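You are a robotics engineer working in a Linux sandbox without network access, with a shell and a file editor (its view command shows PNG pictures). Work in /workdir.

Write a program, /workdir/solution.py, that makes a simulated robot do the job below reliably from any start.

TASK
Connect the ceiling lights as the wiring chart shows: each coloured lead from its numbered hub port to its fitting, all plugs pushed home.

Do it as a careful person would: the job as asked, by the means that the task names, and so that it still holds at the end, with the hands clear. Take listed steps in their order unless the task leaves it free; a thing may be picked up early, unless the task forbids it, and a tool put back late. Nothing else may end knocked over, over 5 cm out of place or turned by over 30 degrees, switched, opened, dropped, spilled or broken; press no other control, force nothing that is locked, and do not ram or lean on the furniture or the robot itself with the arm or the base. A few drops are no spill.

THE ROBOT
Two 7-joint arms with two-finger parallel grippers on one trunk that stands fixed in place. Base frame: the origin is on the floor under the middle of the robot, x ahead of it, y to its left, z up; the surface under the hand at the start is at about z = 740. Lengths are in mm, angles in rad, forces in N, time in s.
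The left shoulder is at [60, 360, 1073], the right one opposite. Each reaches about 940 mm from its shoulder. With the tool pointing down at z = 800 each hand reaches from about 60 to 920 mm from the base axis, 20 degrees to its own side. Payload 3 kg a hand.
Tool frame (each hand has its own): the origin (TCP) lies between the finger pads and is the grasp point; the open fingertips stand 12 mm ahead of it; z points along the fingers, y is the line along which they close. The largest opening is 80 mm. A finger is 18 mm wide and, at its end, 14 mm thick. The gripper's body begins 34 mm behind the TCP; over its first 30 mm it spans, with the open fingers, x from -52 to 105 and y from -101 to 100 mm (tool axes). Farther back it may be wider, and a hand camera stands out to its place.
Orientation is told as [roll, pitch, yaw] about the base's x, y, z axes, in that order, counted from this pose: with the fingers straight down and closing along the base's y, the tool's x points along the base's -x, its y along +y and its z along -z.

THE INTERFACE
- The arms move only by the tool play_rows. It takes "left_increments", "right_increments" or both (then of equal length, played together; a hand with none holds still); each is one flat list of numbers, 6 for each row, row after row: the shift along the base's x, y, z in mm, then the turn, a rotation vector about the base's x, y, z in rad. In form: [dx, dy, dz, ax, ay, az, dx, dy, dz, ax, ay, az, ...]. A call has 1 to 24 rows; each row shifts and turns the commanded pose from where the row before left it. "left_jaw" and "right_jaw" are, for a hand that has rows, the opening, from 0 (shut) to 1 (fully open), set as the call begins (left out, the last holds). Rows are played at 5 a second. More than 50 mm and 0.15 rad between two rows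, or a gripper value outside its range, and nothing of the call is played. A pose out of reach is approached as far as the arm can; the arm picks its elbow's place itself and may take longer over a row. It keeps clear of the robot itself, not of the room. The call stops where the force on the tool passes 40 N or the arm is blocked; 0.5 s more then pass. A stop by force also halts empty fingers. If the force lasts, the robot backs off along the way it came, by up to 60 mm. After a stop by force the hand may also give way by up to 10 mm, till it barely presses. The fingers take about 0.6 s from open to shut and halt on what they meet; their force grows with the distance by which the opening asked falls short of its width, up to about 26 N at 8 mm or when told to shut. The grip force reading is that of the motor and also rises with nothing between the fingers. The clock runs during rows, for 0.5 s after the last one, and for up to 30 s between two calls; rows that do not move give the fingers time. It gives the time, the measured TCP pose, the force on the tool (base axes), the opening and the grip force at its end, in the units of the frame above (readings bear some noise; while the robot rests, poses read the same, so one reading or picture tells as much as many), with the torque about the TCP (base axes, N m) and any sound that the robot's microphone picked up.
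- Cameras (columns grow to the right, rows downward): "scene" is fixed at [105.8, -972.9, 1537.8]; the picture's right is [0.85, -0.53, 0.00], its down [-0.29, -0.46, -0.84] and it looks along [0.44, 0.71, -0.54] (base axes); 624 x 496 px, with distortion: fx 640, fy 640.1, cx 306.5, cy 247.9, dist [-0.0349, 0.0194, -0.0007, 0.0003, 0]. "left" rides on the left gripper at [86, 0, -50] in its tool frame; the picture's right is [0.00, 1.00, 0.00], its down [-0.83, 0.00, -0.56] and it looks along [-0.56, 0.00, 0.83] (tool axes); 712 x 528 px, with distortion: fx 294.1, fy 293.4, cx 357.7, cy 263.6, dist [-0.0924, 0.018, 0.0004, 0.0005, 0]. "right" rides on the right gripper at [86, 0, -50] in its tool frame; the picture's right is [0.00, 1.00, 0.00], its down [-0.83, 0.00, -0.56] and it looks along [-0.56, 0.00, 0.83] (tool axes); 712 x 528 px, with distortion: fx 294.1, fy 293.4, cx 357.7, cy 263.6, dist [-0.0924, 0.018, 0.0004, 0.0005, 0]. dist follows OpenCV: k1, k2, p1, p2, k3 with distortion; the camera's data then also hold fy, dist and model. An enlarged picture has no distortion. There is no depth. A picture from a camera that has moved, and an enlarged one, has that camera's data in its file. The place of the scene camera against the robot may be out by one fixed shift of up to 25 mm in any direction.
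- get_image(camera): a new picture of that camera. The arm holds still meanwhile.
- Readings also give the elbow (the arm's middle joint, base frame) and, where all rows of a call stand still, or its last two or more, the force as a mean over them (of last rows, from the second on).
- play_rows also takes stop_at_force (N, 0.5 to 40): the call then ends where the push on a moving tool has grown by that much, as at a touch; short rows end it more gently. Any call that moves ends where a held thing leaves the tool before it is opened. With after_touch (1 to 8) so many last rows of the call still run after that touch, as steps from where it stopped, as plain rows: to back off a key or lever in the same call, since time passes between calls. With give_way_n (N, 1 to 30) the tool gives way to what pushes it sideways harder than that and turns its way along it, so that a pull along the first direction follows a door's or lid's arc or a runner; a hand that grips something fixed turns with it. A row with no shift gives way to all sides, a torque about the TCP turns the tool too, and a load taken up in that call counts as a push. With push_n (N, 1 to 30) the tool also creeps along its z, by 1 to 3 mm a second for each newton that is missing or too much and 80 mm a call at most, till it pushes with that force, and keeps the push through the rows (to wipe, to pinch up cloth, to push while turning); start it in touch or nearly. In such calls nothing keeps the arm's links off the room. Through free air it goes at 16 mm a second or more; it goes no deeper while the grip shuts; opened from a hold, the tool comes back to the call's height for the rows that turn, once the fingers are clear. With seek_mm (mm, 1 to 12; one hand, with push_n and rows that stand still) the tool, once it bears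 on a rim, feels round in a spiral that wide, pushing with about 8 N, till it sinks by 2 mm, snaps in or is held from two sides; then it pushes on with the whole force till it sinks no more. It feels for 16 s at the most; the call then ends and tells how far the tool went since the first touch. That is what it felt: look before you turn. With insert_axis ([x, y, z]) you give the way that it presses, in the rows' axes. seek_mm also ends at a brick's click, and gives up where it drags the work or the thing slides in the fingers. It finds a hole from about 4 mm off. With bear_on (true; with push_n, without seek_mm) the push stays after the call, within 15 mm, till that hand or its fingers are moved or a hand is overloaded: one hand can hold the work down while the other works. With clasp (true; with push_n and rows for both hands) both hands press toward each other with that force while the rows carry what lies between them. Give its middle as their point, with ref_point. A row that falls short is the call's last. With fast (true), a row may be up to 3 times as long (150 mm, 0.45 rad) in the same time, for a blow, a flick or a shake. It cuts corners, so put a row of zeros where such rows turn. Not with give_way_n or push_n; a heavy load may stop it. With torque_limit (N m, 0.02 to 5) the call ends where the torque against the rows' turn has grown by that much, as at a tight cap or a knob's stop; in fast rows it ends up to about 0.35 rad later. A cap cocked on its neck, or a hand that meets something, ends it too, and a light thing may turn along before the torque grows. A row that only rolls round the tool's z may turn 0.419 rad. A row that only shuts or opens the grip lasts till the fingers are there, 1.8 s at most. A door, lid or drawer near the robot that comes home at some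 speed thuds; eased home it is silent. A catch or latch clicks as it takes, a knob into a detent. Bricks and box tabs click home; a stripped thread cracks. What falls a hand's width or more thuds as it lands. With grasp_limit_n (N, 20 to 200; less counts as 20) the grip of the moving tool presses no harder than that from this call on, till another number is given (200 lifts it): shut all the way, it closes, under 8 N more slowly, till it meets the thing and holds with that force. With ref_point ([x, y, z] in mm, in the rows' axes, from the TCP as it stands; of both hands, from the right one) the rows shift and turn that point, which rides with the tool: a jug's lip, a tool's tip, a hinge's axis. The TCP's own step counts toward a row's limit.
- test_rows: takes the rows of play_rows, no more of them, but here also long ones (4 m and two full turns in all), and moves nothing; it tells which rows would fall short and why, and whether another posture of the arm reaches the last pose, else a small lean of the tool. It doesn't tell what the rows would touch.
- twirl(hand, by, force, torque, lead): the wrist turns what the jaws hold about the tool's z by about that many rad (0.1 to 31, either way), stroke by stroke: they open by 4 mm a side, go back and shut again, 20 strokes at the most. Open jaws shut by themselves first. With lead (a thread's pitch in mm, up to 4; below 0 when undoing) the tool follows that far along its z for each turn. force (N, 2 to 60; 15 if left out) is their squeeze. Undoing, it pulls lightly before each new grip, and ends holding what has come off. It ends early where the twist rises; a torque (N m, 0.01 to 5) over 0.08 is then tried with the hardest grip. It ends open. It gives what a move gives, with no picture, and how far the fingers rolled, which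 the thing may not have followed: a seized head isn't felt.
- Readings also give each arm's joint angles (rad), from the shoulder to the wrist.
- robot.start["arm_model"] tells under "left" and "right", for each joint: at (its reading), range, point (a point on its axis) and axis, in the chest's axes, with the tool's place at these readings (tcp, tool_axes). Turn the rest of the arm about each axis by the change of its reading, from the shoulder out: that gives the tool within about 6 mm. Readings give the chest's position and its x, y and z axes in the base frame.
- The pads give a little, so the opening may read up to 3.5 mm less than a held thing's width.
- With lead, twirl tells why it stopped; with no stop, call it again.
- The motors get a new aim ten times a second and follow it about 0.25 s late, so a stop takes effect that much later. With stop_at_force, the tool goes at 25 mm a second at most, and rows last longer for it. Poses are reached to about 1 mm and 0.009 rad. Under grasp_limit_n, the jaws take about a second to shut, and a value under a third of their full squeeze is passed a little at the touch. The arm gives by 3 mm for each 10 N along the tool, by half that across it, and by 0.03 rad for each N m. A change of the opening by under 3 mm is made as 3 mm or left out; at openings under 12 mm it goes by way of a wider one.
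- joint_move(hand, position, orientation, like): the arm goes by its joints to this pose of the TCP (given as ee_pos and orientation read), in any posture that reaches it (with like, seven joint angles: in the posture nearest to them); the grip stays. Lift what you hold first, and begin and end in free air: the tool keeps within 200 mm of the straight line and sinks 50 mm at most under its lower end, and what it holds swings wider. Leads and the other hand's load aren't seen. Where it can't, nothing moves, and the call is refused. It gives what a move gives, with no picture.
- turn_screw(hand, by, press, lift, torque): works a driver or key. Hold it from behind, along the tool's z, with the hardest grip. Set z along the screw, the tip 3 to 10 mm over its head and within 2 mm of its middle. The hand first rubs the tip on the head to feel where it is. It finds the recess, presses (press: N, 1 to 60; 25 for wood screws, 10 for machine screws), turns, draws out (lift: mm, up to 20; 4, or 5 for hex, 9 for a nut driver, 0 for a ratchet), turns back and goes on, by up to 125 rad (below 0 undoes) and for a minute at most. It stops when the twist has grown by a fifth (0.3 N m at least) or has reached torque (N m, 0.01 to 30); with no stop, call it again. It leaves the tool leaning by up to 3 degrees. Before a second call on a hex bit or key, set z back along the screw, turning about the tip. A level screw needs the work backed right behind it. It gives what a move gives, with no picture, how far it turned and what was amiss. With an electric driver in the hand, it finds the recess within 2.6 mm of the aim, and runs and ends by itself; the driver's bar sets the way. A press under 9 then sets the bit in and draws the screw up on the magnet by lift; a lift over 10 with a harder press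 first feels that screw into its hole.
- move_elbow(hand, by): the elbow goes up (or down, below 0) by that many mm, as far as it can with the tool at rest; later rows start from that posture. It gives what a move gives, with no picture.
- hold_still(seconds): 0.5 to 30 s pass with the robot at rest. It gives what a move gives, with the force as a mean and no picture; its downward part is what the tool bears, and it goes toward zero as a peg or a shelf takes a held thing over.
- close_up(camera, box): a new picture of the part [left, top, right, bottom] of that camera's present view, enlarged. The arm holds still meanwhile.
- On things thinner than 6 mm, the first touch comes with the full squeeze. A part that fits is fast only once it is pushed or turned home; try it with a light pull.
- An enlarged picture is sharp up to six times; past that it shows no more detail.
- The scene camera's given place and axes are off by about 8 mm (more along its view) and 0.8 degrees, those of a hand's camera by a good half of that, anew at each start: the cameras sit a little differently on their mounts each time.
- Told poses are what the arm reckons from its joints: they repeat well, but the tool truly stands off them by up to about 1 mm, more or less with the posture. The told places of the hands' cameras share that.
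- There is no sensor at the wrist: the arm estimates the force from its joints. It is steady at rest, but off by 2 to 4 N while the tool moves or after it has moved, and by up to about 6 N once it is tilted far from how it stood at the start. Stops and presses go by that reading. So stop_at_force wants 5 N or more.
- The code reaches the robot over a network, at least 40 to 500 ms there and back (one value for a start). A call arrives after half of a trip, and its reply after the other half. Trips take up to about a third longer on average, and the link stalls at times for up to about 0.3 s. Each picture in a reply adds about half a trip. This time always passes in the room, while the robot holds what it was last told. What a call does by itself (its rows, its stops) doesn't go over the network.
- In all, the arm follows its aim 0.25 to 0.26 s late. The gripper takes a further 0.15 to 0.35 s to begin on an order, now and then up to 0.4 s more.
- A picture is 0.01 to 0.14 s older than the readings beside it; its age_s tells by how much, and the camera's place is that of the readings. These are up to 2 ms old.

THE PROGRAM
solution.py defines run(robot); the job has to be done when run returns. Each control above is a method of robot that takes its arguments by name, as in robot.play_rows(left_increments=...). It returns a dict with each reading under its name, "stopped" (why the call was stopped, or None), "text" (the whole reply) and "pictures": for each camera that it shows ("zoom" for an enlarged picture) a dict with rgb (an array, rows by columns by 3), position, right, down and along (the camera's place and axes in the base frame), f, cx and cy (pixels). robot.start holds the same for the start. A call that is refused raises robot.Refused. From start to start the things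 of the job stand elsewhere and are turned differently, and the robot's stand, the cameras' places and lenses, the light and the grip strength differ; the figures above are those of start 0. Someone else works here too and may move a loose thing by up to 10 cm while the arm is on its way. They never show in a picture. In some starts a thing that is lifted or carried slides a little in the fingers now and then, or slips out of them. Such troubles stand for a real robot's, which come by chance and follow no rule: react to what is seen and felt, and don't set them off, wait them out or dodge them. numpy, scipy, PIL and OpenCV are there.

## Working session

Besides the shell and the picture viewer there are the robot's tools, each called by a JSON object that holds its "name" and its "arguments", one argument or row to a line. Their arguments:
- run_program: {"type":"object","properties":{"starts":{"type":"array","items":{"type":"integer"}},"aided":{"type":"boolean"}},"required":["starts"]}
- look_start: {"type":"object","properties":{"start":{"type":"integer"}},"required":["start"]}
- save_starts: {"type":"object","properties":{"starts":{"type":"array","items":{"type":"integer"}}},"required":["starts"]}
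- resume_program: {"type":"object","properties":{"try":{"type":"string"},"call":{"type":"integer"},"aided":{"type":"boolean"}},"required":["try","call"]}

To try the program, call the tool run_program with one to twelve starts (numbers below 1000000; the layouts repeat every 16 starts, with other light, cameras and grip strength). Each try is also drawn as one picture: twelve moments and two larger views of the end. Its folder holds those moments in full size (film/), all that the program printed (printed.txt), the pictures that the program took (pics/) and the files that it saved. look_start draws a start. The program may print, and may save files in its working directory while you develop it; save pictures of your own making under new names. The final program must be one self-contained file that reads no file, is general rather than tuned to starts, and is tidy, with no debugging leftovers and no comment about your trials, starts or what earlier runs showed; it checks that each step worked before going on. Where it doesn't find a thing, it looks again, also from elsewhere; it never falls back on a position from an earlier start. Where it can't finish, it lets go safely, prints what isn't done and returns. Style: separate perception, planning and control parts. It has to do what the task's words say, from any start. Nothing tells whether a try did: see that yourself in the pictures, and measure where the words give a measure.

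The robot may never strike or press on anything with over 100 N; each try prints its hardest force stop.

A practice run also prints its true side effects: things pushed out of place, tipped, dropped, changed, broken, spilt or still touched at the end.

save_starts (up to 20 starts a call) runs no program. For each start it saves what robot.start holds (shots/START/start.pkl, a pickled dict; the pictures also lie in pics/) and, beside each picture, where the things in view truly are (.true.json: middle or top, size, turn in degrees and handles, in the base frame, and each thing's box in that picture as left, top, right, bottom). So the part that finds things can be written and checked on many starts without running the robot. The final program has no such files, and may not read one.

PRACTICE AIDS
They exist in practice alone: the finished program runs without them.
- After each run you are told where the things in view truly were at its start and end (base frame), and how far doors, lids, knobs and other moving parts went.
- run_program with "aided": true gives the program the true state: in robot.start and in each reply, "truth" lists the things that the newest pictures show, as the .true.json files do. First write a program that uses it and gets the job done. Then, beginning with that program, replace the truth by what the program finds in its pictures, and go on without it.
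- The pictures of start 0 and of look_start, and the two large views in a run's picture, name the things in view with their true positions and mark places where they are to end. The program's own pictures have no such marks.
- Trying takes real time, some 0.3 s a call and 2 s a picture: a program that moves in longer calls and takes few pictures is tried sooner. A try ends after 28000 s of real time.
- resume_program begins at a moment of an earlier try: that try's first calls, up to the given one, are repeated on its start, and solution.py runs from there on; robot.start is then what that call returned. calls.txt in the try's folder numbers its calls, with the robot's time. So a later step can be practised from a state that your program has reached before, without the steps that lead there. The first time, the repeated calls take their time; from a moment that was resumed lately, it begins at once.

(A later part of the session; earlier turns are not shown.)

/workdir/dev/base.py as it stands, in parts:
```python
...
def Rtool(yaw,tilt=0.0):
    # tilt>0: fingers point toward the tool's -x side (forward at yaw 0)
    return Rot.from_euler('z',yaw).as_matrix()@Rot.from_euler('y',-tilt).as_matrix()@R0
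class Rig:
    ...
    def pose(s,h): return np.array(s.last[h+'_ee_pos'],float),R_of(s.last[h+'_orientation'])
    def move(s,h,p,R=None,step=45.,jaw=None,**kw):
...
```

View /workdir/runs/002_start0/film.png

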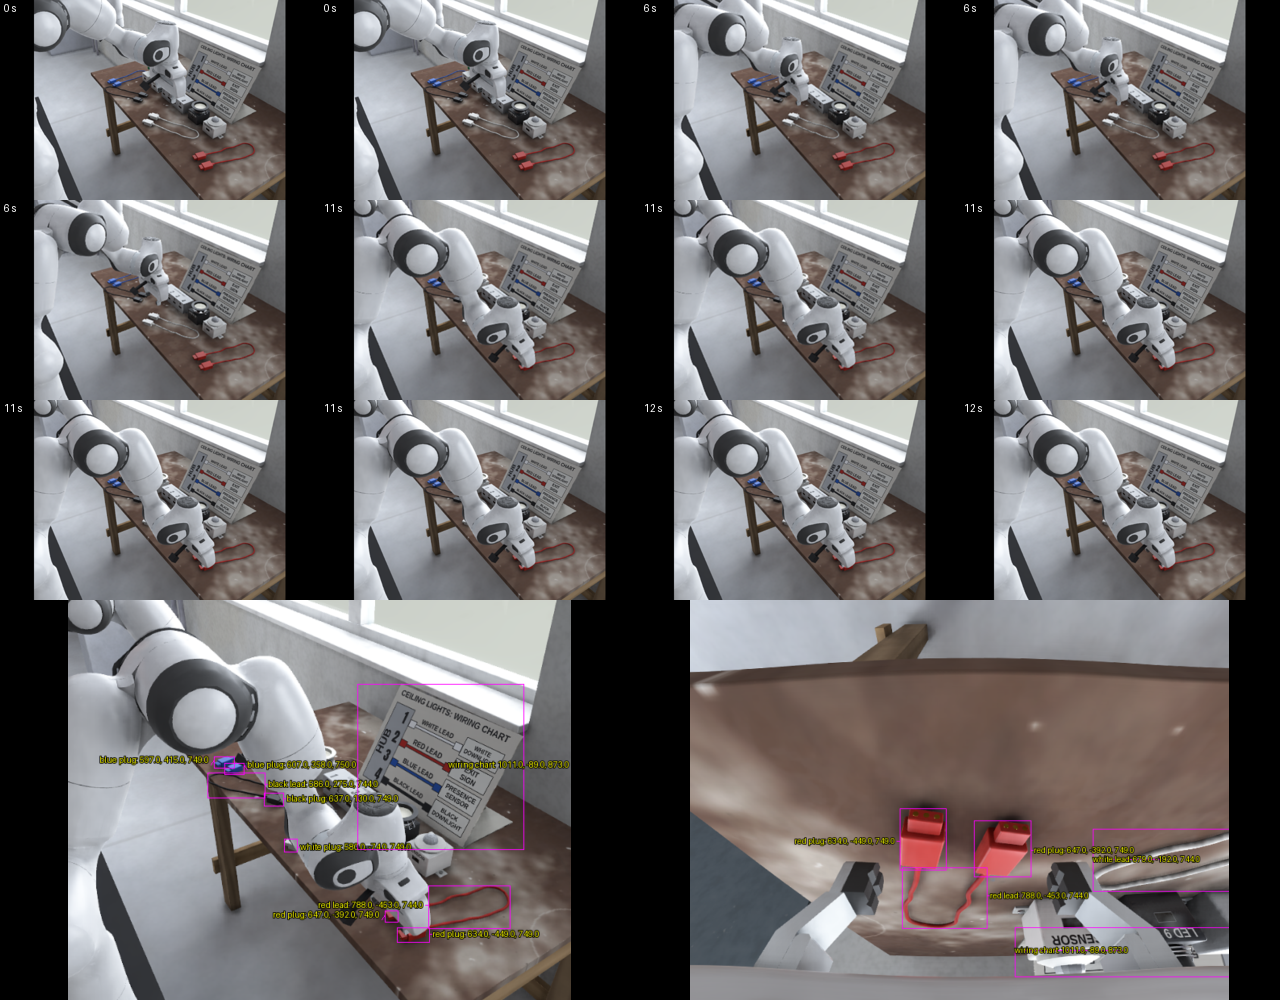

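```bash
cd /workdir && cat > dev/mont.py <<'EOF'
import sys
from PIL import Image
out=sys.argv[1]; cols=int(sys.argv[2]); fs=sys.argv[3:]
rot=False; sc=1.0
while fs[0].startswith('-'):
    if fs[0]=='-r': rot=True
    else: sc=float(fs[0][2:])
    fs=fs[1:]
ims=[Image.open(f).convert('RGB') for f in fs]
if rot: ims=[i.rotate(180) for i in ims]
if sc!=1: ims=[i.resize((int(i.size[0]*sc),int(i.size[1]*sc)),Image.LANCZOS) for i in ims]
w=max(i.size[0] for i in ims);h=max(i.size[1] for i in ims)
o=Image.new('RGB',(cols*w,((len(ims)+cols-1)//cols)*h))
for k,i in enumerate(ims): o.paste(i,((k%cols)*w,(k//cols)*h))
o.save(out)
EOF
P=runs/002_start0/pics; python3 dev/mont.py v/m.png 2 -r $P/005_right.png $P/006_zoom.png $P/008_right.png $P/009_zoom.png;  python3 dev/mont.py v/m2.png 2 -r $P/002_right.png $P/015_zoom.png $P/018_left.png $P/019_zoom.png
```

```text
(no output)
```

View /workdir/v/m.png

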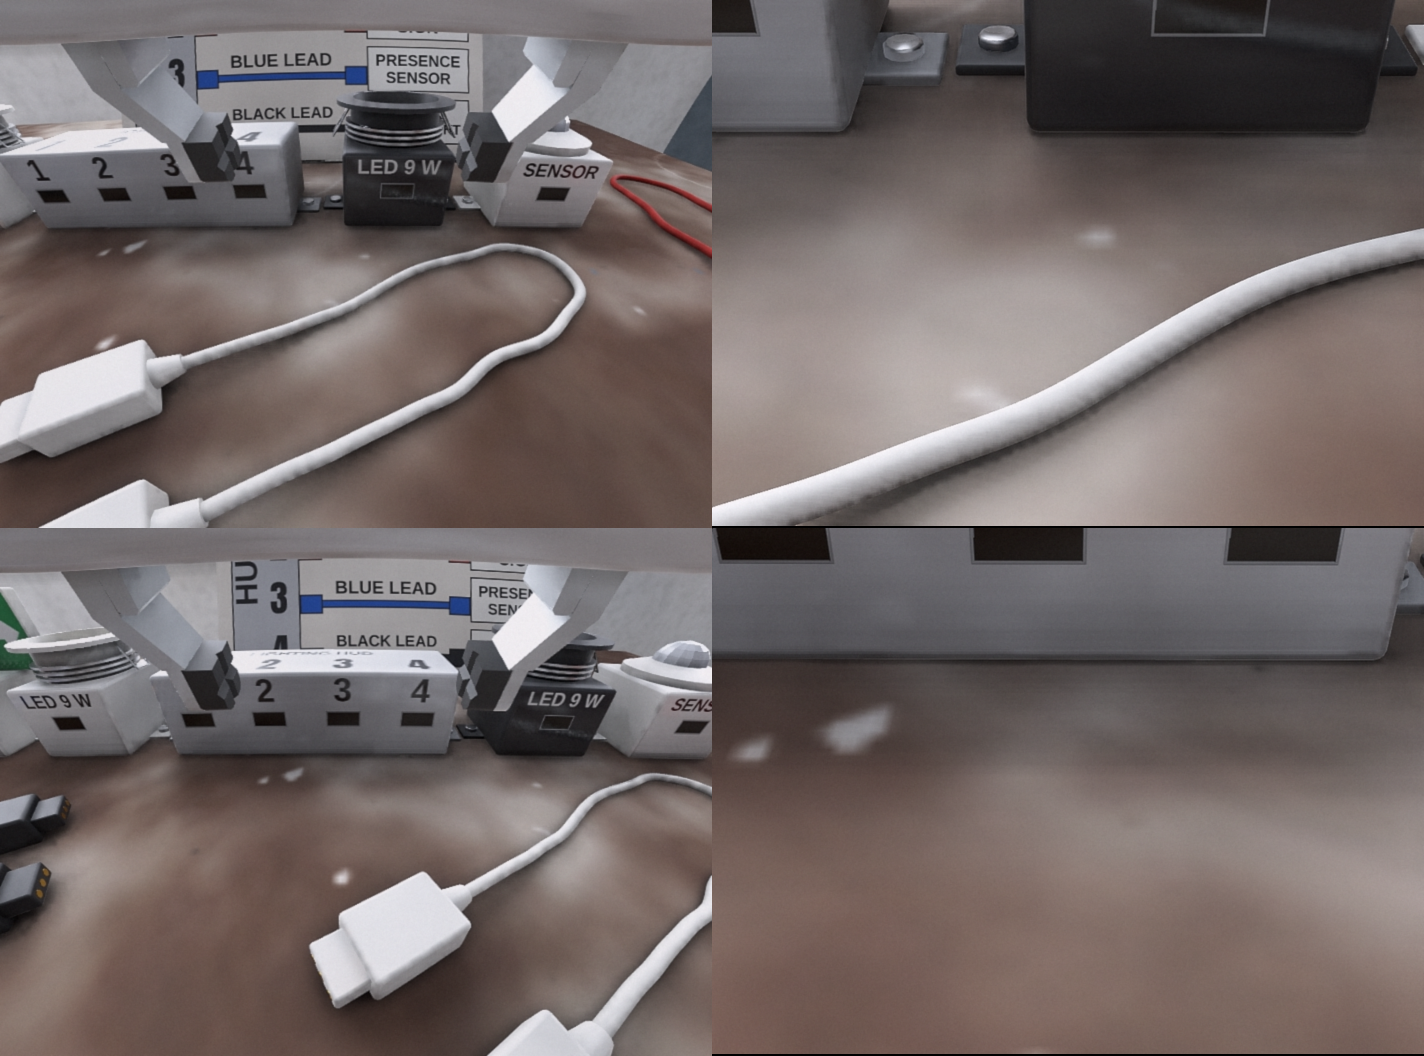

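View /workdir/v/m2.png

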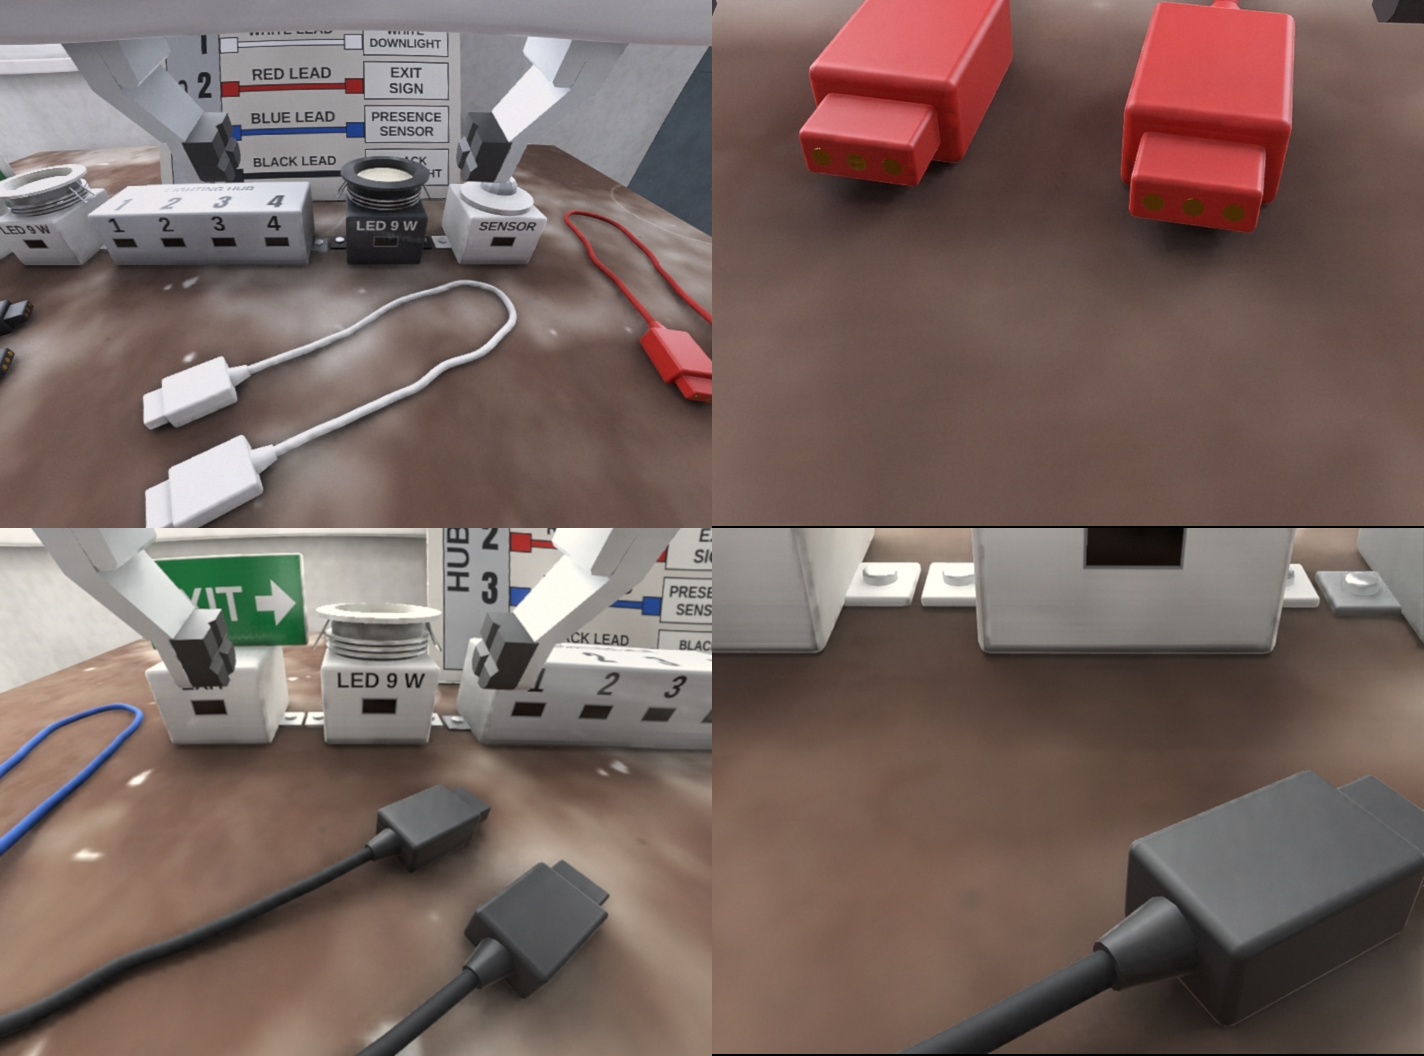

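```bash
cd /workdir && cat > dev/geo.py <<'EOF'
import numpy as np, cv2, json, pickle
from PIL import Image
class Cam:
    def __init__(s,p):
        s.rgb=p.get('rgb'); s.pos=np.array(p['position'],float)
        R=np.array([p['right'],p['down'],p['along']],float); u,_,vt=np.linalg.svd(R); s.R=u@vt
        s.K=np.array([[p['f'],0,p['cx']],[0,p.get('fy',p['f']),p['cy']],[0,0,1.]])
        s.d=np.array(p.get('dist',np.zeros(5)),float)
    def proj(s,P):
        P=np.asarray(P,float); q=(P-s.pos)@s.R.T
        x=q[...,0]/q[...,2]; y=q[...,1]/q[...,2]; r=x*x+y*y; k1,k2,p1,p2,k3=s.d
        g=1+r*(k1+r*(k2+r*k3))
        xd=x*g+2*p1*x*y+p2*(r+2*x*x); yd=y*g+p1*(r+2*y*y)+2*p2*x*y
        return np.stack([s.K[0,0]*xd+s.K[0,2],s.K[1,1]*yd+s.K[1,2]],-1)
    def ray(s,uv):
        uv=np.asarray(uv,float).reshape(-1,1,2)
        n=cv2.undistortPointsIter(uv,s.K,s.d,None,None,(3,50,1e-9)).reshape(-1,2)
        d=np.c_[n,np.ones(len(n))]@s.R
        return d/np.linalg.norm(d,axis=1,keepdims=True)
    def onz(s,uv,z):
        d=s.ray(uv); return s.pos+d*((z-s.pos[2])/d[:,2])[:,None]
    def onx(s,uv,x):
        d=s.ray(uv); return s.pos+d*((x-s.pos[0])/d[:,0])[:,None]
    def sample(s,P):
        uv=s.proj(P).astype(np.float32)
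        return cv2.remap(s.rgb,uv[...,0],uv[...,1],cv2.INTER_LINEAR)
def load(f):
    p=json.load(open(f.replace('.png','.json'))); p['rgb']=np.array(Image.open(f).convert('RGB')); return Cam(p)
def tri(cs,uvs):
    A=np.zeros((3,3));b=np.zeros(3)
    for c,uv in zip(cs,uvs):
        d=c.ray(uv)[0]; M=np.eye(3)-np.outer(d,d); A+=M; b+=M@c.pos
    return np.linalg.solve(A,b)
EOF
python3 - <<'EOF'
import sys; sys.path.insert(0,'dev')
from geo import *
P='runs/002_start0/pics/'
a,b,c,e=[load(P+f) for f in ['002_right.png','005_right.png','008_right.png','018_left.png']]
def r(u,v): return (711-u,527-v)
print('p4',tri([a,b,c],[r(276,241),r(249,191),r(418,718-528)]))
print('p3',tri([a,b,c],[r(224,242),r(179,192),r(343,718-528)]))
print('p2',tri([a,b,c],[r(173,242),r(114,194),r(269,718-528)]))
print('bd',tri([a,b,c],[r(385,241),r(397,190),r(557,722-528)]))
print('base',c.onz([r(175,753-528),r(446,754-528)],740), e.onz([r(325,742-528),r(428,742-528),r(175,742-528),r(268,742-528)],740))
X=775
ys=np.arange(350,-350,-0.4); zs=np.arange(870,730,-0.4)
for X in [779]:
  G=np.stack(np.broadcast_arrays(X,ys[None,:],zs[:,None]),-1)
  Image.fromarray(np.vstack([k.sample(G) for k in (a,b,c,e)])).save('v/m.png')
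EOF
```

```text
p4 [773.83977061 -76.4783884  766.33823707]
p3 [774.70952479 -24.36708811 765.5596052 ]
p2 [775.29467843  28.02386976 765.4165338 ]
bd [ 774.49905571 -180.29138335  765.85146889]
base [[ 771.88263686  105.4837403   740.        ]
 [ 770.44822819 -100.59857905  740.        ]] [[786.1642459  221.44501902 740.        ]
 [785.89077825 140.7193221  740.        ]
 [789.79804206 344.78136883 740.        ]
 [787.07322748 266.57403453 740.        ]]
```

View /workdir/v/m.png

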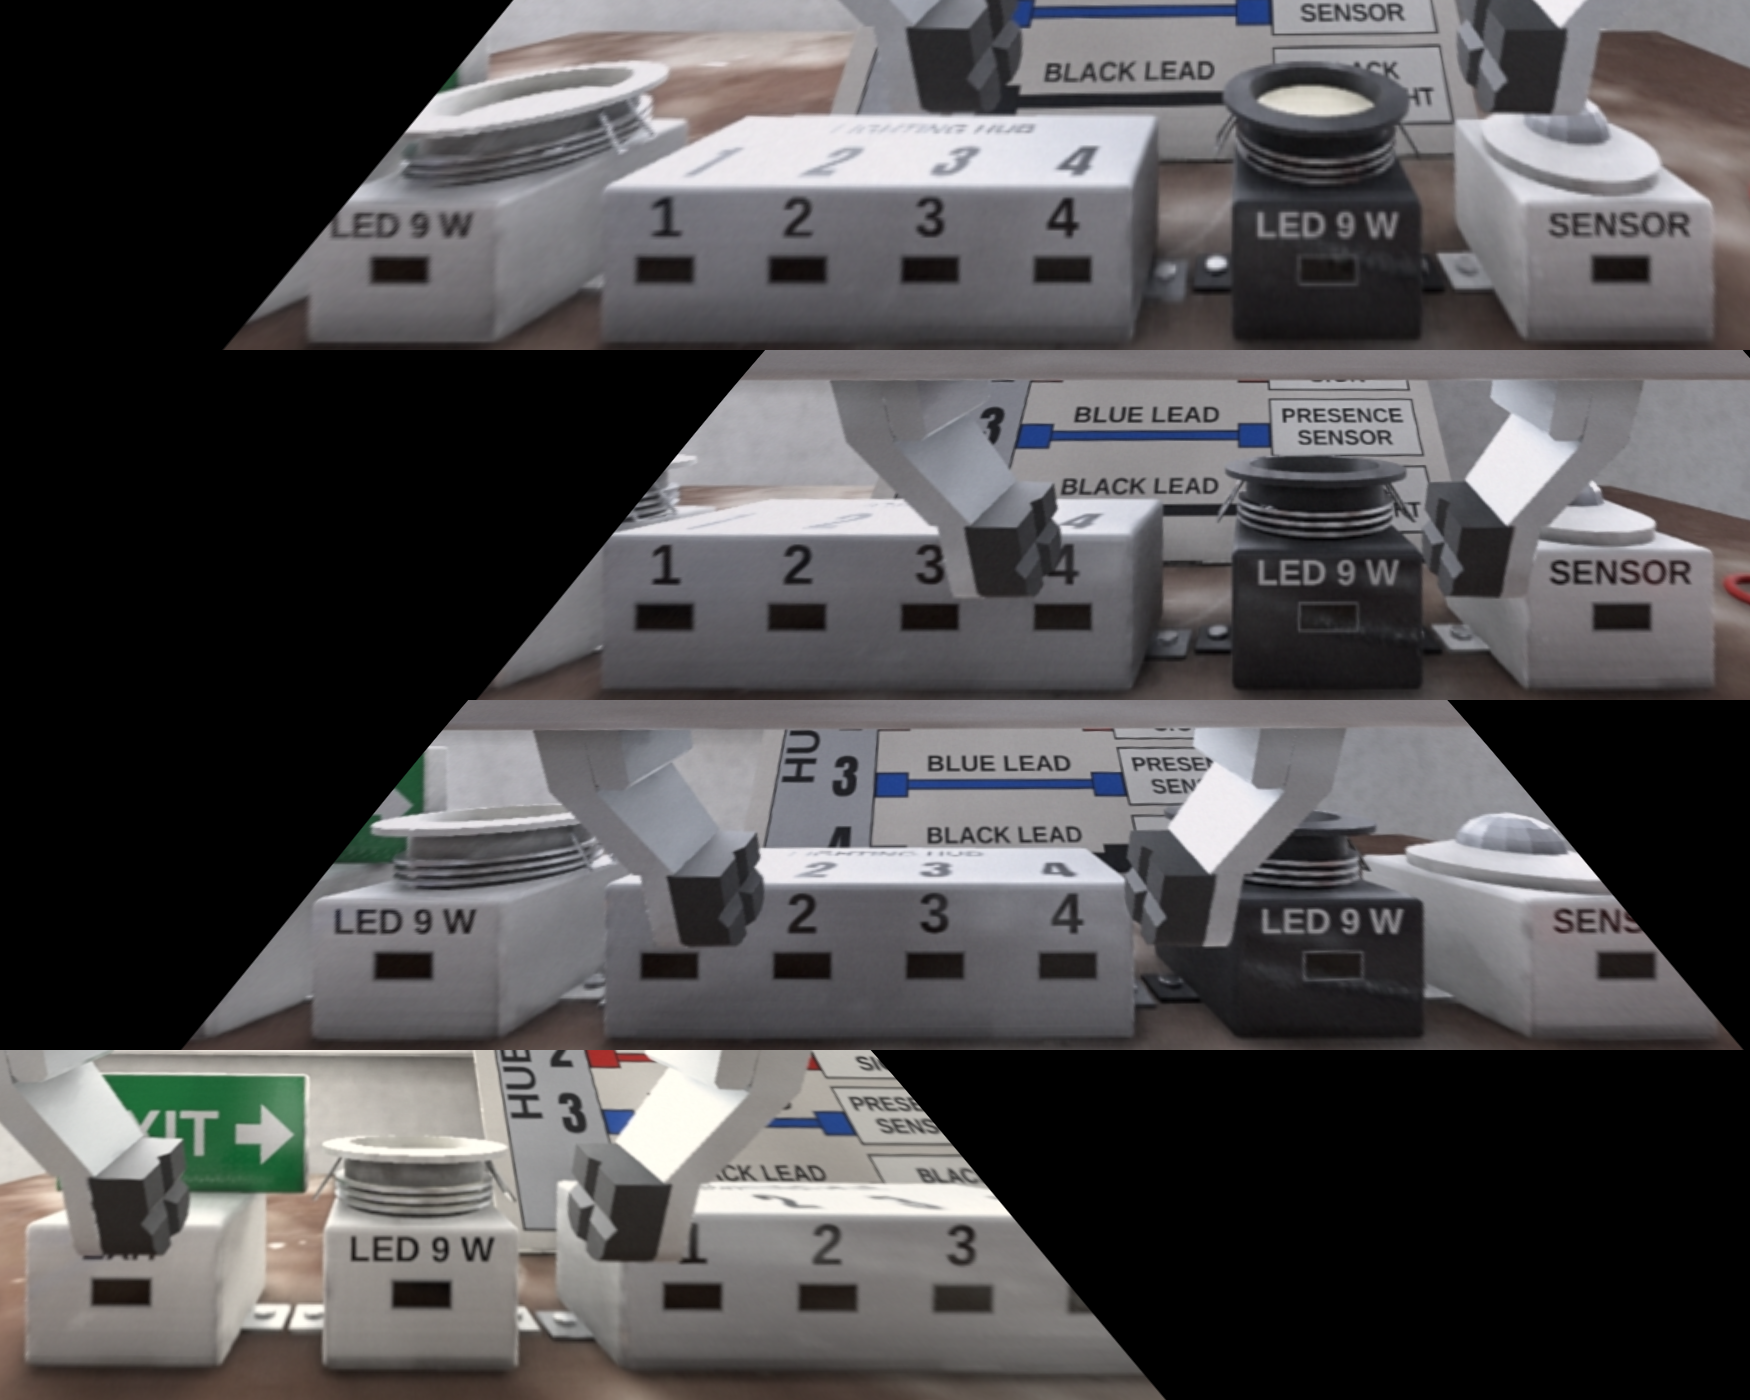

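```bash
cd /workdir && cat dev/base.py dev/geo.py > solution.py && cat >> solution.py <<'EOF'
def run(robot):
    g=Rig(robot)
    sc=Cam(robot.start['pictures']['scene'])
    def snap(cam,box=None):
        r=robot.get_image(camera=cam) if box is None else robot.close_up(camera=cam,box=[float(b) for b in box])
        return r
    def zoomat(P,hw):
        u,v=sc.proj(P); return snap('scene',[u-hw,v-hw*0.79,u+hw,v+hw*0.79])
    g.move('left',[500,420,1050])
    P=np.array([560,-200,950.])
    d=P-sc.pos; d/=np.linalg.norm(d)
    # y axis along the view
    y=d; z=np.array([0,0,-1.]); z-=y*(y@z); z/=np.linalg.norm(z); R=np.c_[np.cross(y,z),y,z]
    r=g.move('right',P,R); print(r['right_ee_pos'],r['right_orientation'])
    zoomat(P-z*70,90)
    x=d; z=np.array([0,0,-1.]); z-=x*(x@z); z/=np.linalg.norm(z); x=-x; R=np.c_[x,np.cross(z,x),z]
    r=g.move('right',P,R,jaw=0.35); print(r['right_ee_pos'],r['right_orientation'],r['right_opening'])
    zoomat(P-z*70,90)
    zoomat(P-z*10,52)
    snap('right')
    g.move('right',[560,-200,950],Rtool(0,0))
    def plugs(name):
        r=snap('scene'); 
        t=[t for t in r['truth'] if t['name']==name]; print(t); return t
    # white plug
    c=np.array([631,-46,749.]); phi=np.radians(29+90); n=np.array([np.cos(phi),np.sin(phi),0])
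    tilt=0.25
    gp=c-n*12+[0,0,4]
    g.move('right',gp+[0,0,80],Rtool(phi,tilt),jaw=0.6)
    snap('right')
    r=g.move('right',gp,Rtool(phi,tilt),step=20); print(r['right_force'])
    snap('right')
    r=robot.play_rows(right_increments=[0.]*6,right_jaw=0.0); g.last=r; print(r['right_opening'],r['right_gripper_force'])
    snap('right')
    g.move('right',gp+[0,0,40],step=20); plugs('white plug'); snap('right')
    g.move('right',gp+[0,0,100],step=20); plugs('white plug')
    g.move('right',[660,-50,790],Rtool(phi/2,tilt),step=20); plugs('white plug')
    g.move('right',[690,-24,770],Rtool(0,tilt),step=20); plugs('white plug'); snap('right')
EOF
```

```text
(no output)
```

{"name": "run_program", "arguments": {
  "starts": [0],
  "aided": true
}}

```text
start 0: the program ran to its end; ended at 24 s after 24 calls; force stops 0; side effects: pl white lead a is still touched; picture: runs/003_start0/film.png
truly, at the start (base frame, mm): white lead middle [679.0, -192.0, 744.0]; white plug middle [631.0, -46.0, 749.0], turned 29.0 degrees; white plug middle [580.0, -74.0, 749.0], turned 29.0 degrees; red lead middle [788.0, -453.0, 744.0]; red plug middle [647.0, -392.0, 749.0], turned 77.0 degrees; red plug middle [634.0, -449.0, 749.0], turned 77.0 degrees; blue lead middle [750.0, 412.0, 744.0]; blue plug middle [597.0, 415.0, 749.0], turned 100.0 degrees; blue plug middle [607.0, 358.0, 750.0], turned 100.0 degrees; black lead middle [586.0, 275.0, 744.0]; black plug middle [637.0, 130.0, 749.0], turned -149.0 degrees; black plug middle [687.0, 159.0, 749.0], turned -149.0 degrees
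truly, at the end (base frame, mm): white lead middle [536.0, -61.0, 742.0]; white plug middle [702.0, -24.0, 765.0], turned -89.0 degrees; white plug middle [570.0, 92.0, 749.0], turned -28.0 degrees; red lead middle [788.0, -453.0, 744.0]; red plug middle [647.0, -392.0, 749.0], turned 77.0 degrees; red plug middle [634.0, -449.0, 749.0], turned 77.0 degrees; blue lead middle [750.0, 412.0, 744.0]; blue plug middle [597.0, 415.0, 749.0], turned 100.0 degrees; blue plug middle [607.0, 358.0, 750.0], turned 100.0 degrees; black lead middle [586.0, 275.0, 744.0]; black plug middle [637.0, 130.0, 749.0], turned -149.0 degrees; black plug middle [687.0, 159.0, 749.0], turned -149.0 degrees; wiring chart middle [1011.0, -89.0, 873.0], turned -88.0 degrees
[560.1, -200.3, 950.9] [-0.581, -0.002, -0.534]
[559.7, -199.9, 948.8] [0.001, 0.581, 1.049] 27.6
[0.7, -1.1, 4.3]
27.6 26.1
[{'name': 'white plug', 'centre': [631.0, -46.0, 787.0], 'size': [28.0, 18.0, 53.0], 'yaw': 29.0, 'tilt': 90, 'foot_top_z': [778.0, 796.0]}, {'name': 'white plug', 'centre': [580.0, -74.0, 749.0], 'size': [28.0, 18.0, 53.0], 'yaw': 29.0, 'tilt': 90, 'foot_top_z': [740.0, 758.0]}]
[{'name': 'white plug', 'centre': [632.0, -46.0, 849.0], 'size': [28.0, 18.0, 53.0], 'yaw': 29.0, 'tilt': 90, 'foot_top_z': [840.0, 858.0]}, {'name': 'white plug', 'centre': [580.0, -74.0, 749.0], 'size': [28.0, 18.0, 53.0], 'yaw': 29.0, 'tilt': 90, 'foot_top_z': [740.0, 758.0]}]
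[{'name': 'white plug', 'centre': [667.0, -39.0, 785.0], 'size': [28.0, 18.0, 53.0], 'yaw': -30.0, 'tilt': 90, 'foot_top_z': [776.0, 794.0]}, {'name': 'white plug', 'centre': [579.0, -71.0, 749.0], 'size': [28.0, 18.0, 53.0], 'yaw': 16.0, 'tilt': 90, 'foot_top_z': [740.0, 758.0]}]
[{'name': 'white plug', 'centre': [702.0, -24.0, 765.0], 'size': [28.0, 18.0, 53.0], 'yaw': -89.0, 'tilt': 90, 'foot_top_z': [756.0, 774.0]}, {'name': 'white plug', 'centre': [570.0, 92.0, 749.0], 'size': [28.0, 18.0, 53.0], 'yaw': -28.0, 'tilt': 90, 'foot_top_z': [740.0, 758.0]}]
```

```bash
cd /workdir && P=runs/003_start0/pics; ls $P/*.png; python3 dev/mont.py v/m.png 2 $P/*zoom.png $(ls $P/*right.png | sed -n 2p); python3 dev/mont.py v/m2.png 2 -r $(ls $P/*right.png | sed -n '3p;4p;5p;7p')
```

```text
runs/003_start0/pics/000_left.png
runs/003_start0/pics/000_right.png
runs/003_start0/pics/000_scene.png
runs/003_start0/pics/003_zoom.png
runs/003_start0/pics/006_zoom.png
runs/003_start0/pics/007_zoom.png
runs/003_start0/pics/008_right.png
runs/003_start0/pics/012_right.png
runs/003_start0/pics/014_right.png
runs/003_start0/pics/016_right.png
runs/003_start0/pics/018_scene.png
runs/003_start0/pics/019_right.png
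runs/003_start0/pics/021_scene.png
runs/003_start0/pics/023_scene.png
runs/003_start0/pics/025_scene.png
runs/003_start0/pics/026_right.png
```

View /workdir/v/m.png

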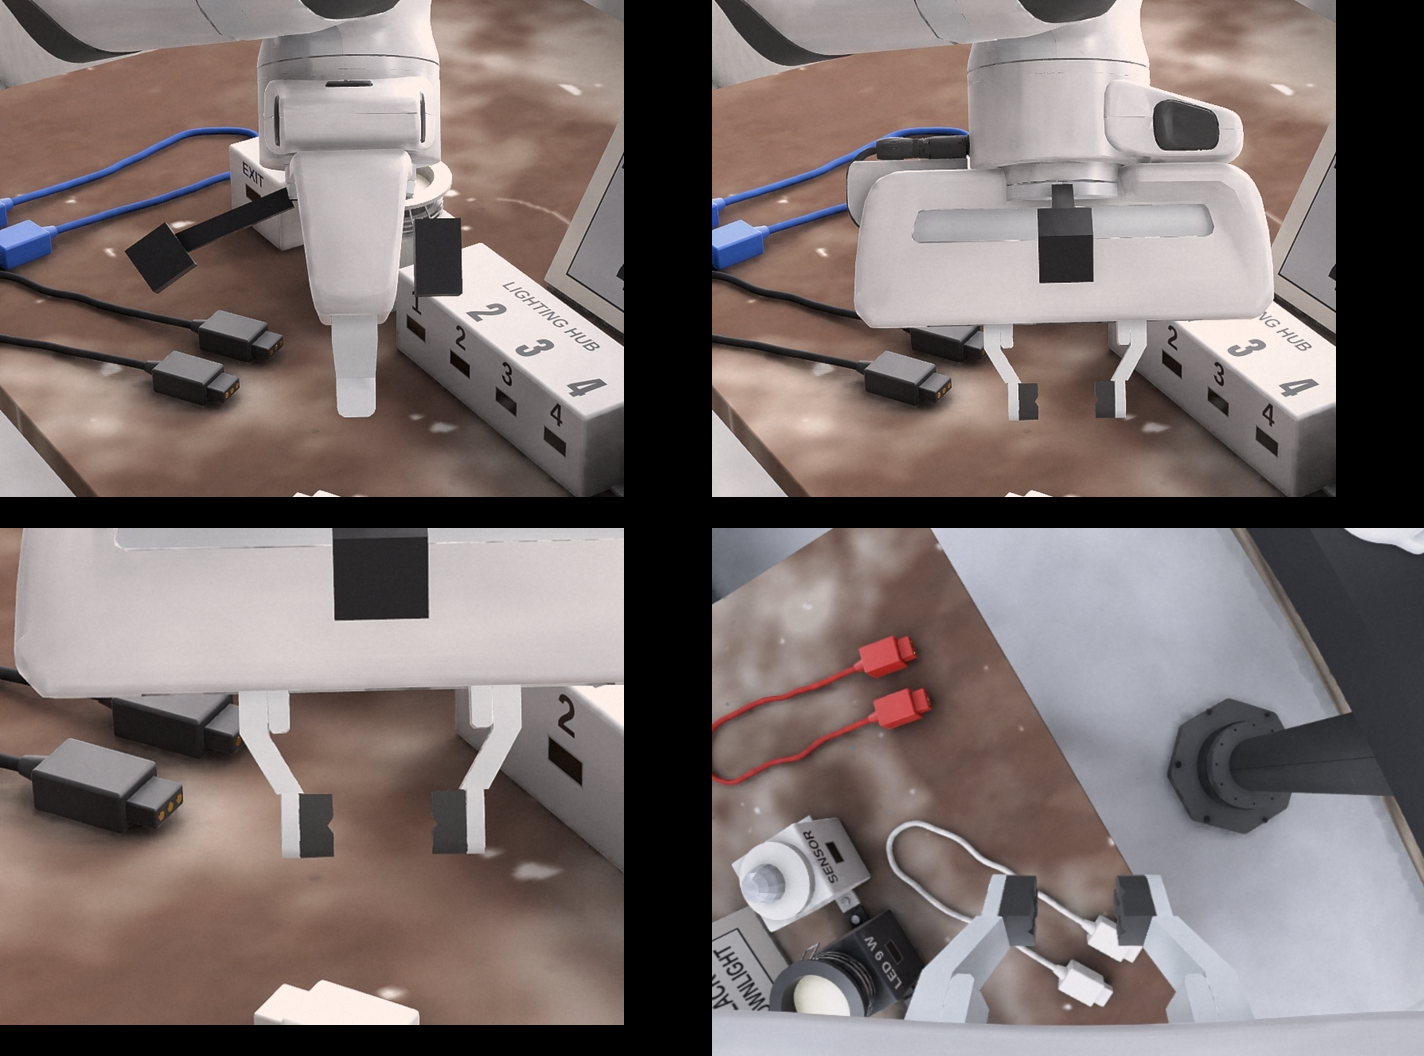

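View /workdir/v/m2.png

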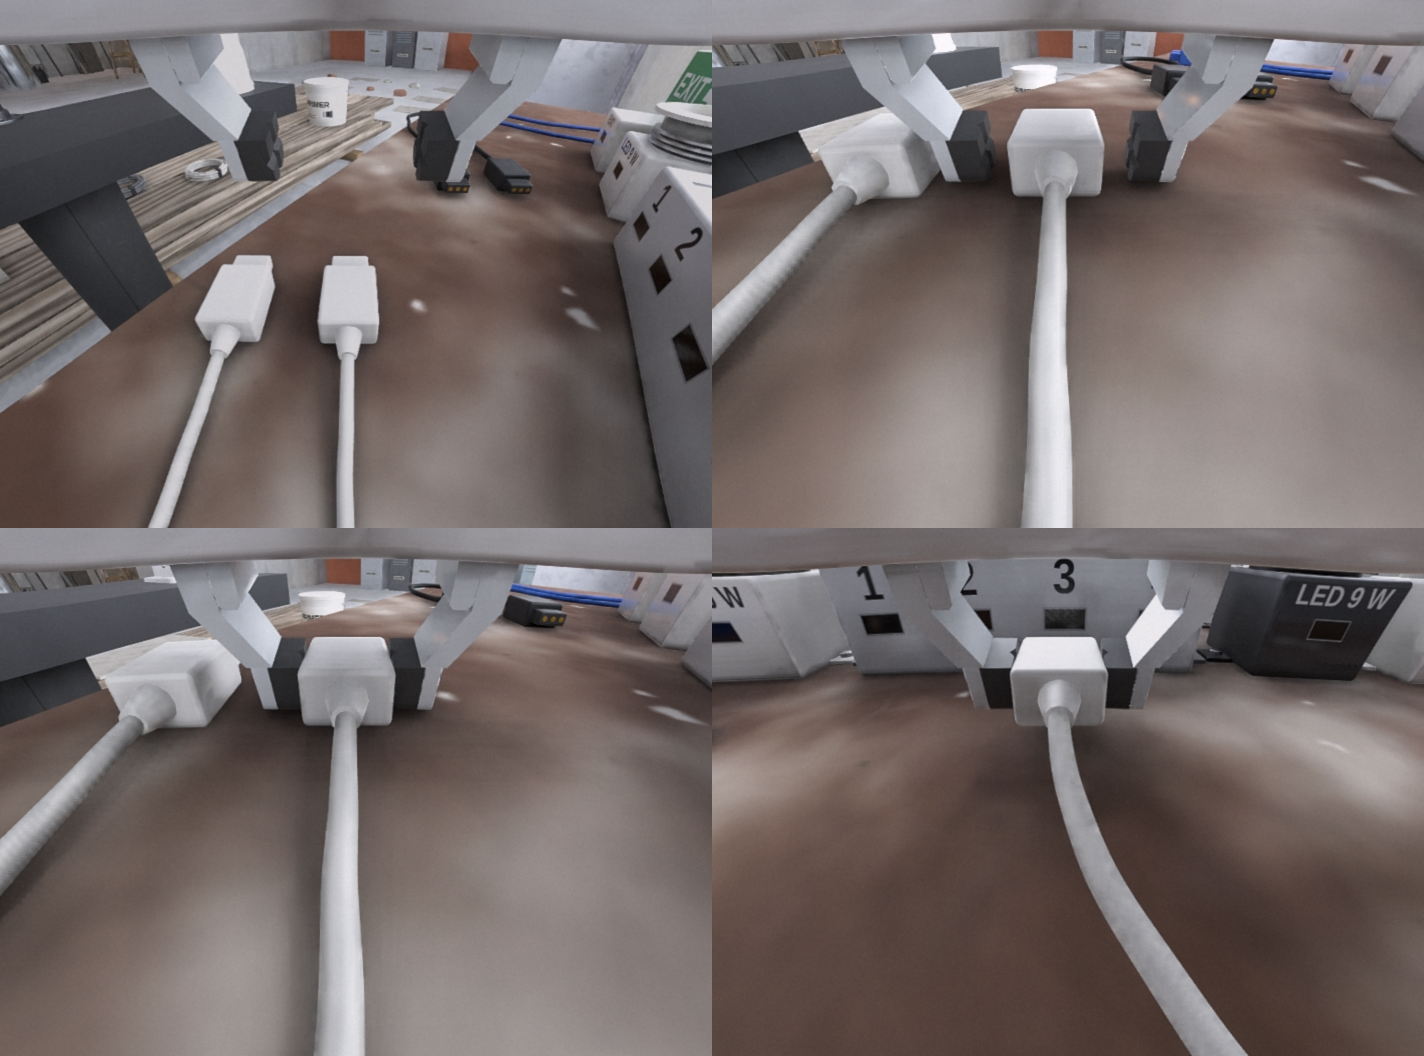

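View /workdir/runs/003_start0/film.png

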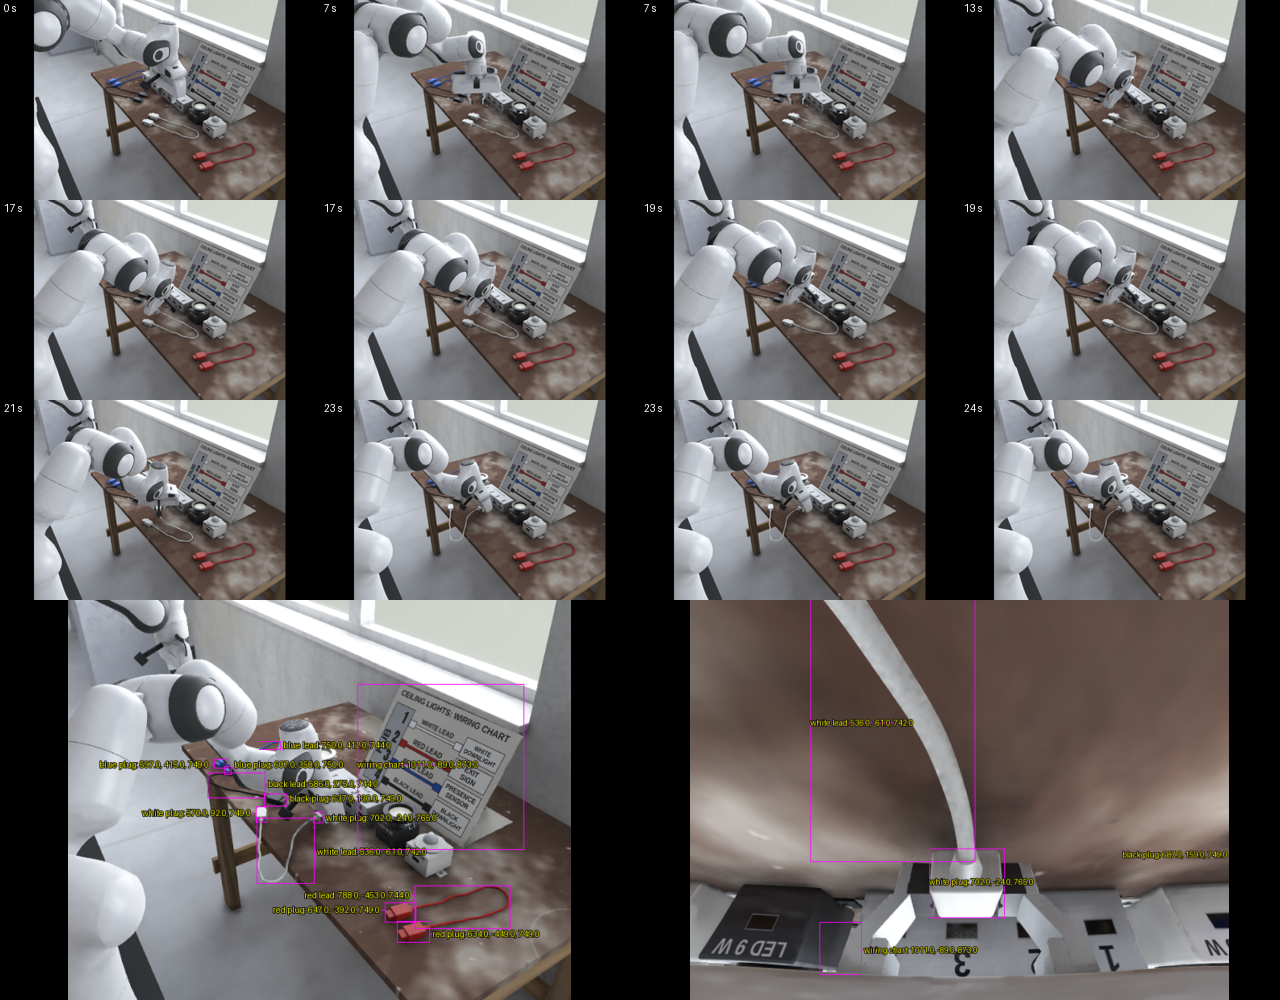

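```bash
cd /workdir && cat dev/base.py dev/geo.py > solution.py && cat >> solution.py <<'EOF'
def run(robot):
    r=robot.hold_still(seconds=0.5)
    robot.start.update(r)
    g=Rig(robot)
    def show(tag,r):
        extra={k:v for k,v in r.items() if not k.startswith(('left','chest')) and k not in('text','truth','pictures','right_joint angles','right_elbow','right_ee_pos','right_force','right_orientation','right_opening','right_gripper_force','right_wrist_torque','time',"right joints allow a turn about the tool's z of") and v is not None}
        print(tag,r['time'],r['right_ee_pos'],r['right_orientation'],r['right_force'],r['right_wrist_torque'],r['right_opening'],extra)
    show('s',r)
    g.move('right',[725,-24,771],Rtool(0,0.25),step=10); show('a',g.last)
    robot.close_up(camera='right',box=[256,310,456,470])
    for i in range(3):
        g.last=robot.play_rows(right_increments=[2.,0,0,0,0,0]*10,stop_at_force=6); show('t',g.last)
        if g.last['stopped']: break
    robot.close_up(camera='right',box=[256,310,456,470])
    g.last=robot.play_rows(right_increments=[0.,0,0,0,0,0]*10,push_n=20,seek_mm=5,insert_axis=[1,0,0]); show('seek',g.last)
    print(g.last['text'])
    robot.close_up(camera='right',box=[256,310,456,470])
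    r=robot.get_image(camera='scene'); print([t for t in r['truth'] if t['name']=='white plug'])
    g.last=robot.play_rows(right_increments=[1.,0,0,0,0,0]*8,stop_at_force=30); show('t',g.last)
    r=robot.get_image(camera='scene'); print([t for t in r['truth'] if t['name']=='white plug'])
    g.last=robot.play_rows(right_increments=[0.,0,0,0,0,0]*4,right_jaw=0.45); show('o',g.last)
    p,R=g.pose('right')
    g.move('right',p+[-5,0,40],step=15)
    g.move('right',[760,-24,900],Rtool(0,0.1))
    robot.get_image(camera='right')
    r=robot.get_image(camera='scene'); print([t for t in r['truth'] if t['name']=='white plug'])
    sc=Cam(r['pictures']['scene']);u,v=sc.proj([760,-24,767]); robot.close_up(camera='scene',box=[u-52,v-41,u+52,v+41])
EOF
```

```text
(no output)
```

{"name": "resume_program", "arguments": {
  "try": "003_start0",
  "call": 24,
  "aided": true
}}

```text
start 0: the program ran to its end; ended at 42 s after 16 calls; force stops 0; side effects: none; picture: runs/004_start0/film.png
truly, at the start (base frame, mm): white lead middle [679.0, -192.0, 744.0]; white plug middle [631.0, -46.0, 749.0], turned 29.0 degrees; white plug middle [580.0, -74.0, 749.0], turned 29.0 degrees; red lead middle [788.0, -453.0, 744.0]; red plug middle [647.0, -392.0, 749.0], turned 77.0 degrees; red plug middle [634.0, -449.0, 749.0], turned 77.0 degrees; blue lead middle [750.0, 412.0, 744.0]; blue plug middle [597.0, 415.0, 749.0], turned 100.0 degrees; blue plug middle [607.0, 358.0, 750.0], turned 100.0 degrees; black lead middle [586.0, 275.0, 744.0]; black plug middle [637.0, 130.0, 749.0], turned -149.0 degrees; black plug middle [687.0, 159.0, 749.0], turned -149.0 degrees
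truly, at the end (base frame, mm): white lead middle [574.0, -51.0, 749.0]; white plug middle [761.0, -26.0, 770.0], turned -90.0 degrees; white plug middle [575.0, 112.0, 749.0], turned -26.0 degrees; red lead middle [788.0, -453.0, 744.0]; red plug middle [647.0, -392.0, 749.0], turned 77.0 degrees; red plug middle [634.0, -449.0, 749.0], turned 77.0 degrees; blue lead middle [750.0, 412.0, 744.0]; blue plug middle [597.0, 415.0, 749.0], turned 100.0 degrees; blue plug middle [607.0, 358.0, 750.0], turned 100.0 degrees; black lead middle [586.0, 275.0, 744.0]; black plug middle [637.0, 130.0, 749.0], turned -149.0 degrees; black plug middle [687.0, 159.0, 749.0], turned -149.0 degrees; wiring chart middle [1011.0, -89.0, 873.0], turned -88.0 degrees
10 (right hand): it sank and bears again, or is held from two sides; the commanded pose is now the measured one', 'right_mean force': [-8.11, -0.62, 1.25], 'the right tool went since the first touch': [13.0, -2.9, 4.1], 'heard': 'snap', 'stopped in row 10 (right hand)': 'it sank and bears again, or is held from two sides; the commanded pose is now the measured one'}
time: 34.9
left_ee_pos: [500.1, 419.9, 1050.0]
left_orientation: [0.0, 0.0, 0.0]
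left_force: [-0.2, 0.1, -1.3]
left_mean force: [0.15, -0.12, -0.85]
left_wrist_torque: [0.05, 0.19, 0.02]
left_opening: 80.0
left_gripper_force: 0.0
left_joint angles: [-0.052, -0.288, -0.08, 2.44, -0.028, 0.988, -0.113]
left_elbow: [49.0, 366.1, 1399.0]
right_ee_pos: [748.9, -26.0, 775.1]
right_orientation: [-0.002, -0.24, 0.009]
right_force: [0.1, 1.1, -0.9]
right_mean force: [-8.11, -0.62, 1.25]
right_wrist_torque: [0.07, 0.12, -0.18]
right_opening: 27.4
right_gripper_force: 25.7
right_joint angles: [0.642, 1.009, -0.225, 1.382, 0.127, 0.557, 0.431]
right_elbow: [319.9, -189.0, 1172.9]
right joints allow a turn about the tool's z of: [1.92, -4.538]
the right tool went since the first touch: [13.0, -2.9, 4.1]
chest position: [0.1, 0.1, 1073.0]
chest axes: [[1.0, 0.0, 0.0], [0.0, 1.0, -0.0001], [0.0, 0.0001, 1.0]]
heard: snap
stopped in row 10 (right hand): it sank and bears again, or is held from two sides; the commanded pose is now the measured one
[{'name': 'white plug', 'centre': [761.0, -26.0, 770.0], 'size': [28.0, 18.0, 53.0], 'yaw': -89.0, 'tilt': 90, 'foot_top_z': [761.0, 779.0]}, {'name': 'white plug', 'centre': [575.0, 112.0, 749.0], 'size': [28.0, 18.0, 53.0], 'yaw': -26.0, 'tilt': 90, 'foot_top_z': [740.0, 758.0]}]
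t 37.3 [749.3, -25.5, 775.0] [-0.005, -0.234, 0.007] [-25.6, -4.6, 6.4] [0.07, 0.05, -0.34] 27.4 {}
[{'name': 'white plug', 'centre': [762.0, -26.0, 770.0], 'size': [28.0, 18.0, 53.0], 'yaw': -90.0, 'tilt': 90, 'foot_top_z': [761.0, 779.0]}, {'name': 'white plug', 'centre': [575.0, 112.0, 749.0], 'size': [28.0, 18.0, 53.0], 'yaw': -26.0, 'tilt': 90, 'foot_top_z': [740.0, 758.0]}]
o 39.9 [749.3, -25.6, 775.0] [-0.005, -0.234, 0.007] [0.1, 0.4, 0.3] [0.07, 0.14, -0.15] 36.4 {'right_mean force': [-0.05, 0.3, 0.38]}
[{'name': 'white plug', 'centre': [761.0, -26.0, 770.0], 'size': [28.0, 18.0, 53.0], 'yaw': -90.0, 'tilt': 90, 'foot_top_z': [761.0, 779.0]}, {'name': 'white plug', 'centre': [575.0, 112.0, 749.0], 'size': [28.0, 18.0, 53.0], 'yaw': -26.0, 'tilt': 90, 'foot_top_z': [740.0, 758.0]}]
```

```bash
cd /workdir && head -5 runs/004_start0/printed.txt | cut -c1-500; P=runs/004_start0/pics; ls $P/*.png; python3 dev/mont.py v/m.png 2 -r $(ls $P/*zoom.png | head -3) $(ls $P/*right.png | tail -1)
```

```text
s 24.6 [689.8, -24.5, 769.9] [-0.004, -0.253, 0.0] [0.4, -0.4, 0.3] [0.17, 0.2, 0.07] 27.6 {'right_mean force': [0.55, -0.42, 0.31]}
a 26.0 [724.7, -24.7, 770.7] [0.007, -0.248, -0.004] [-0.4, -0.2, -0.2] [0.13, 0.12, 0.02] 27.6 {}
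t 28.2 [735.9, -23.5, 770.6] [0.007, -0.248, -0.004] [-1.3, -1.4, 0.0] [0.24, 0.12, 0.04] 27.6 {'stopped': "stopped in row 8 (right hand): the force on the tool changed by as much as was asked; the commanded pose now lies on the row's line, as far along as the tool got", 'stopped in row 8 (right hand)': "the force on the tool changed by as much as was asked; the commanded pose now lies on the row's line, as far along as the tool got"}
seek 34.9 [748.9, -26.0, 775.1] [-0.002, -0.24, 0.009] [0.1, 1.1, -0.9] [0.07, 0.12, -0.18] 27.4 {'stopped': 'stopped in row 10 (right hand): it sank and bears again, or is held from two sides; the commanded pose is now the measured one', 'right_mean force': [-8.11, -0.62, 1.25], 'the right tool went since the first touch': [13.0, -2.9, 4.1], 'heard': 'snap', 'stopped in row 10 (right hand)': 'it sank and bears again, or is held from two sides; the commanded pose is now the measured one'}
time: 34.9
runs/004_start0/pics/028_right.png
runs/004_start0/pics/032_zoom.png
runs/004_start0/pics/034_zoom.png
runs/004_start0/pics/037_zoom.png
runs/004_start0/pics/038_scene.png
runs/004_start0/pics/040_scene.png
runs/004_start0/pics/044_right.png
runs/004_start0/pics/045_scene.png
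runs/004_start0/pics/046_zoom.png
```

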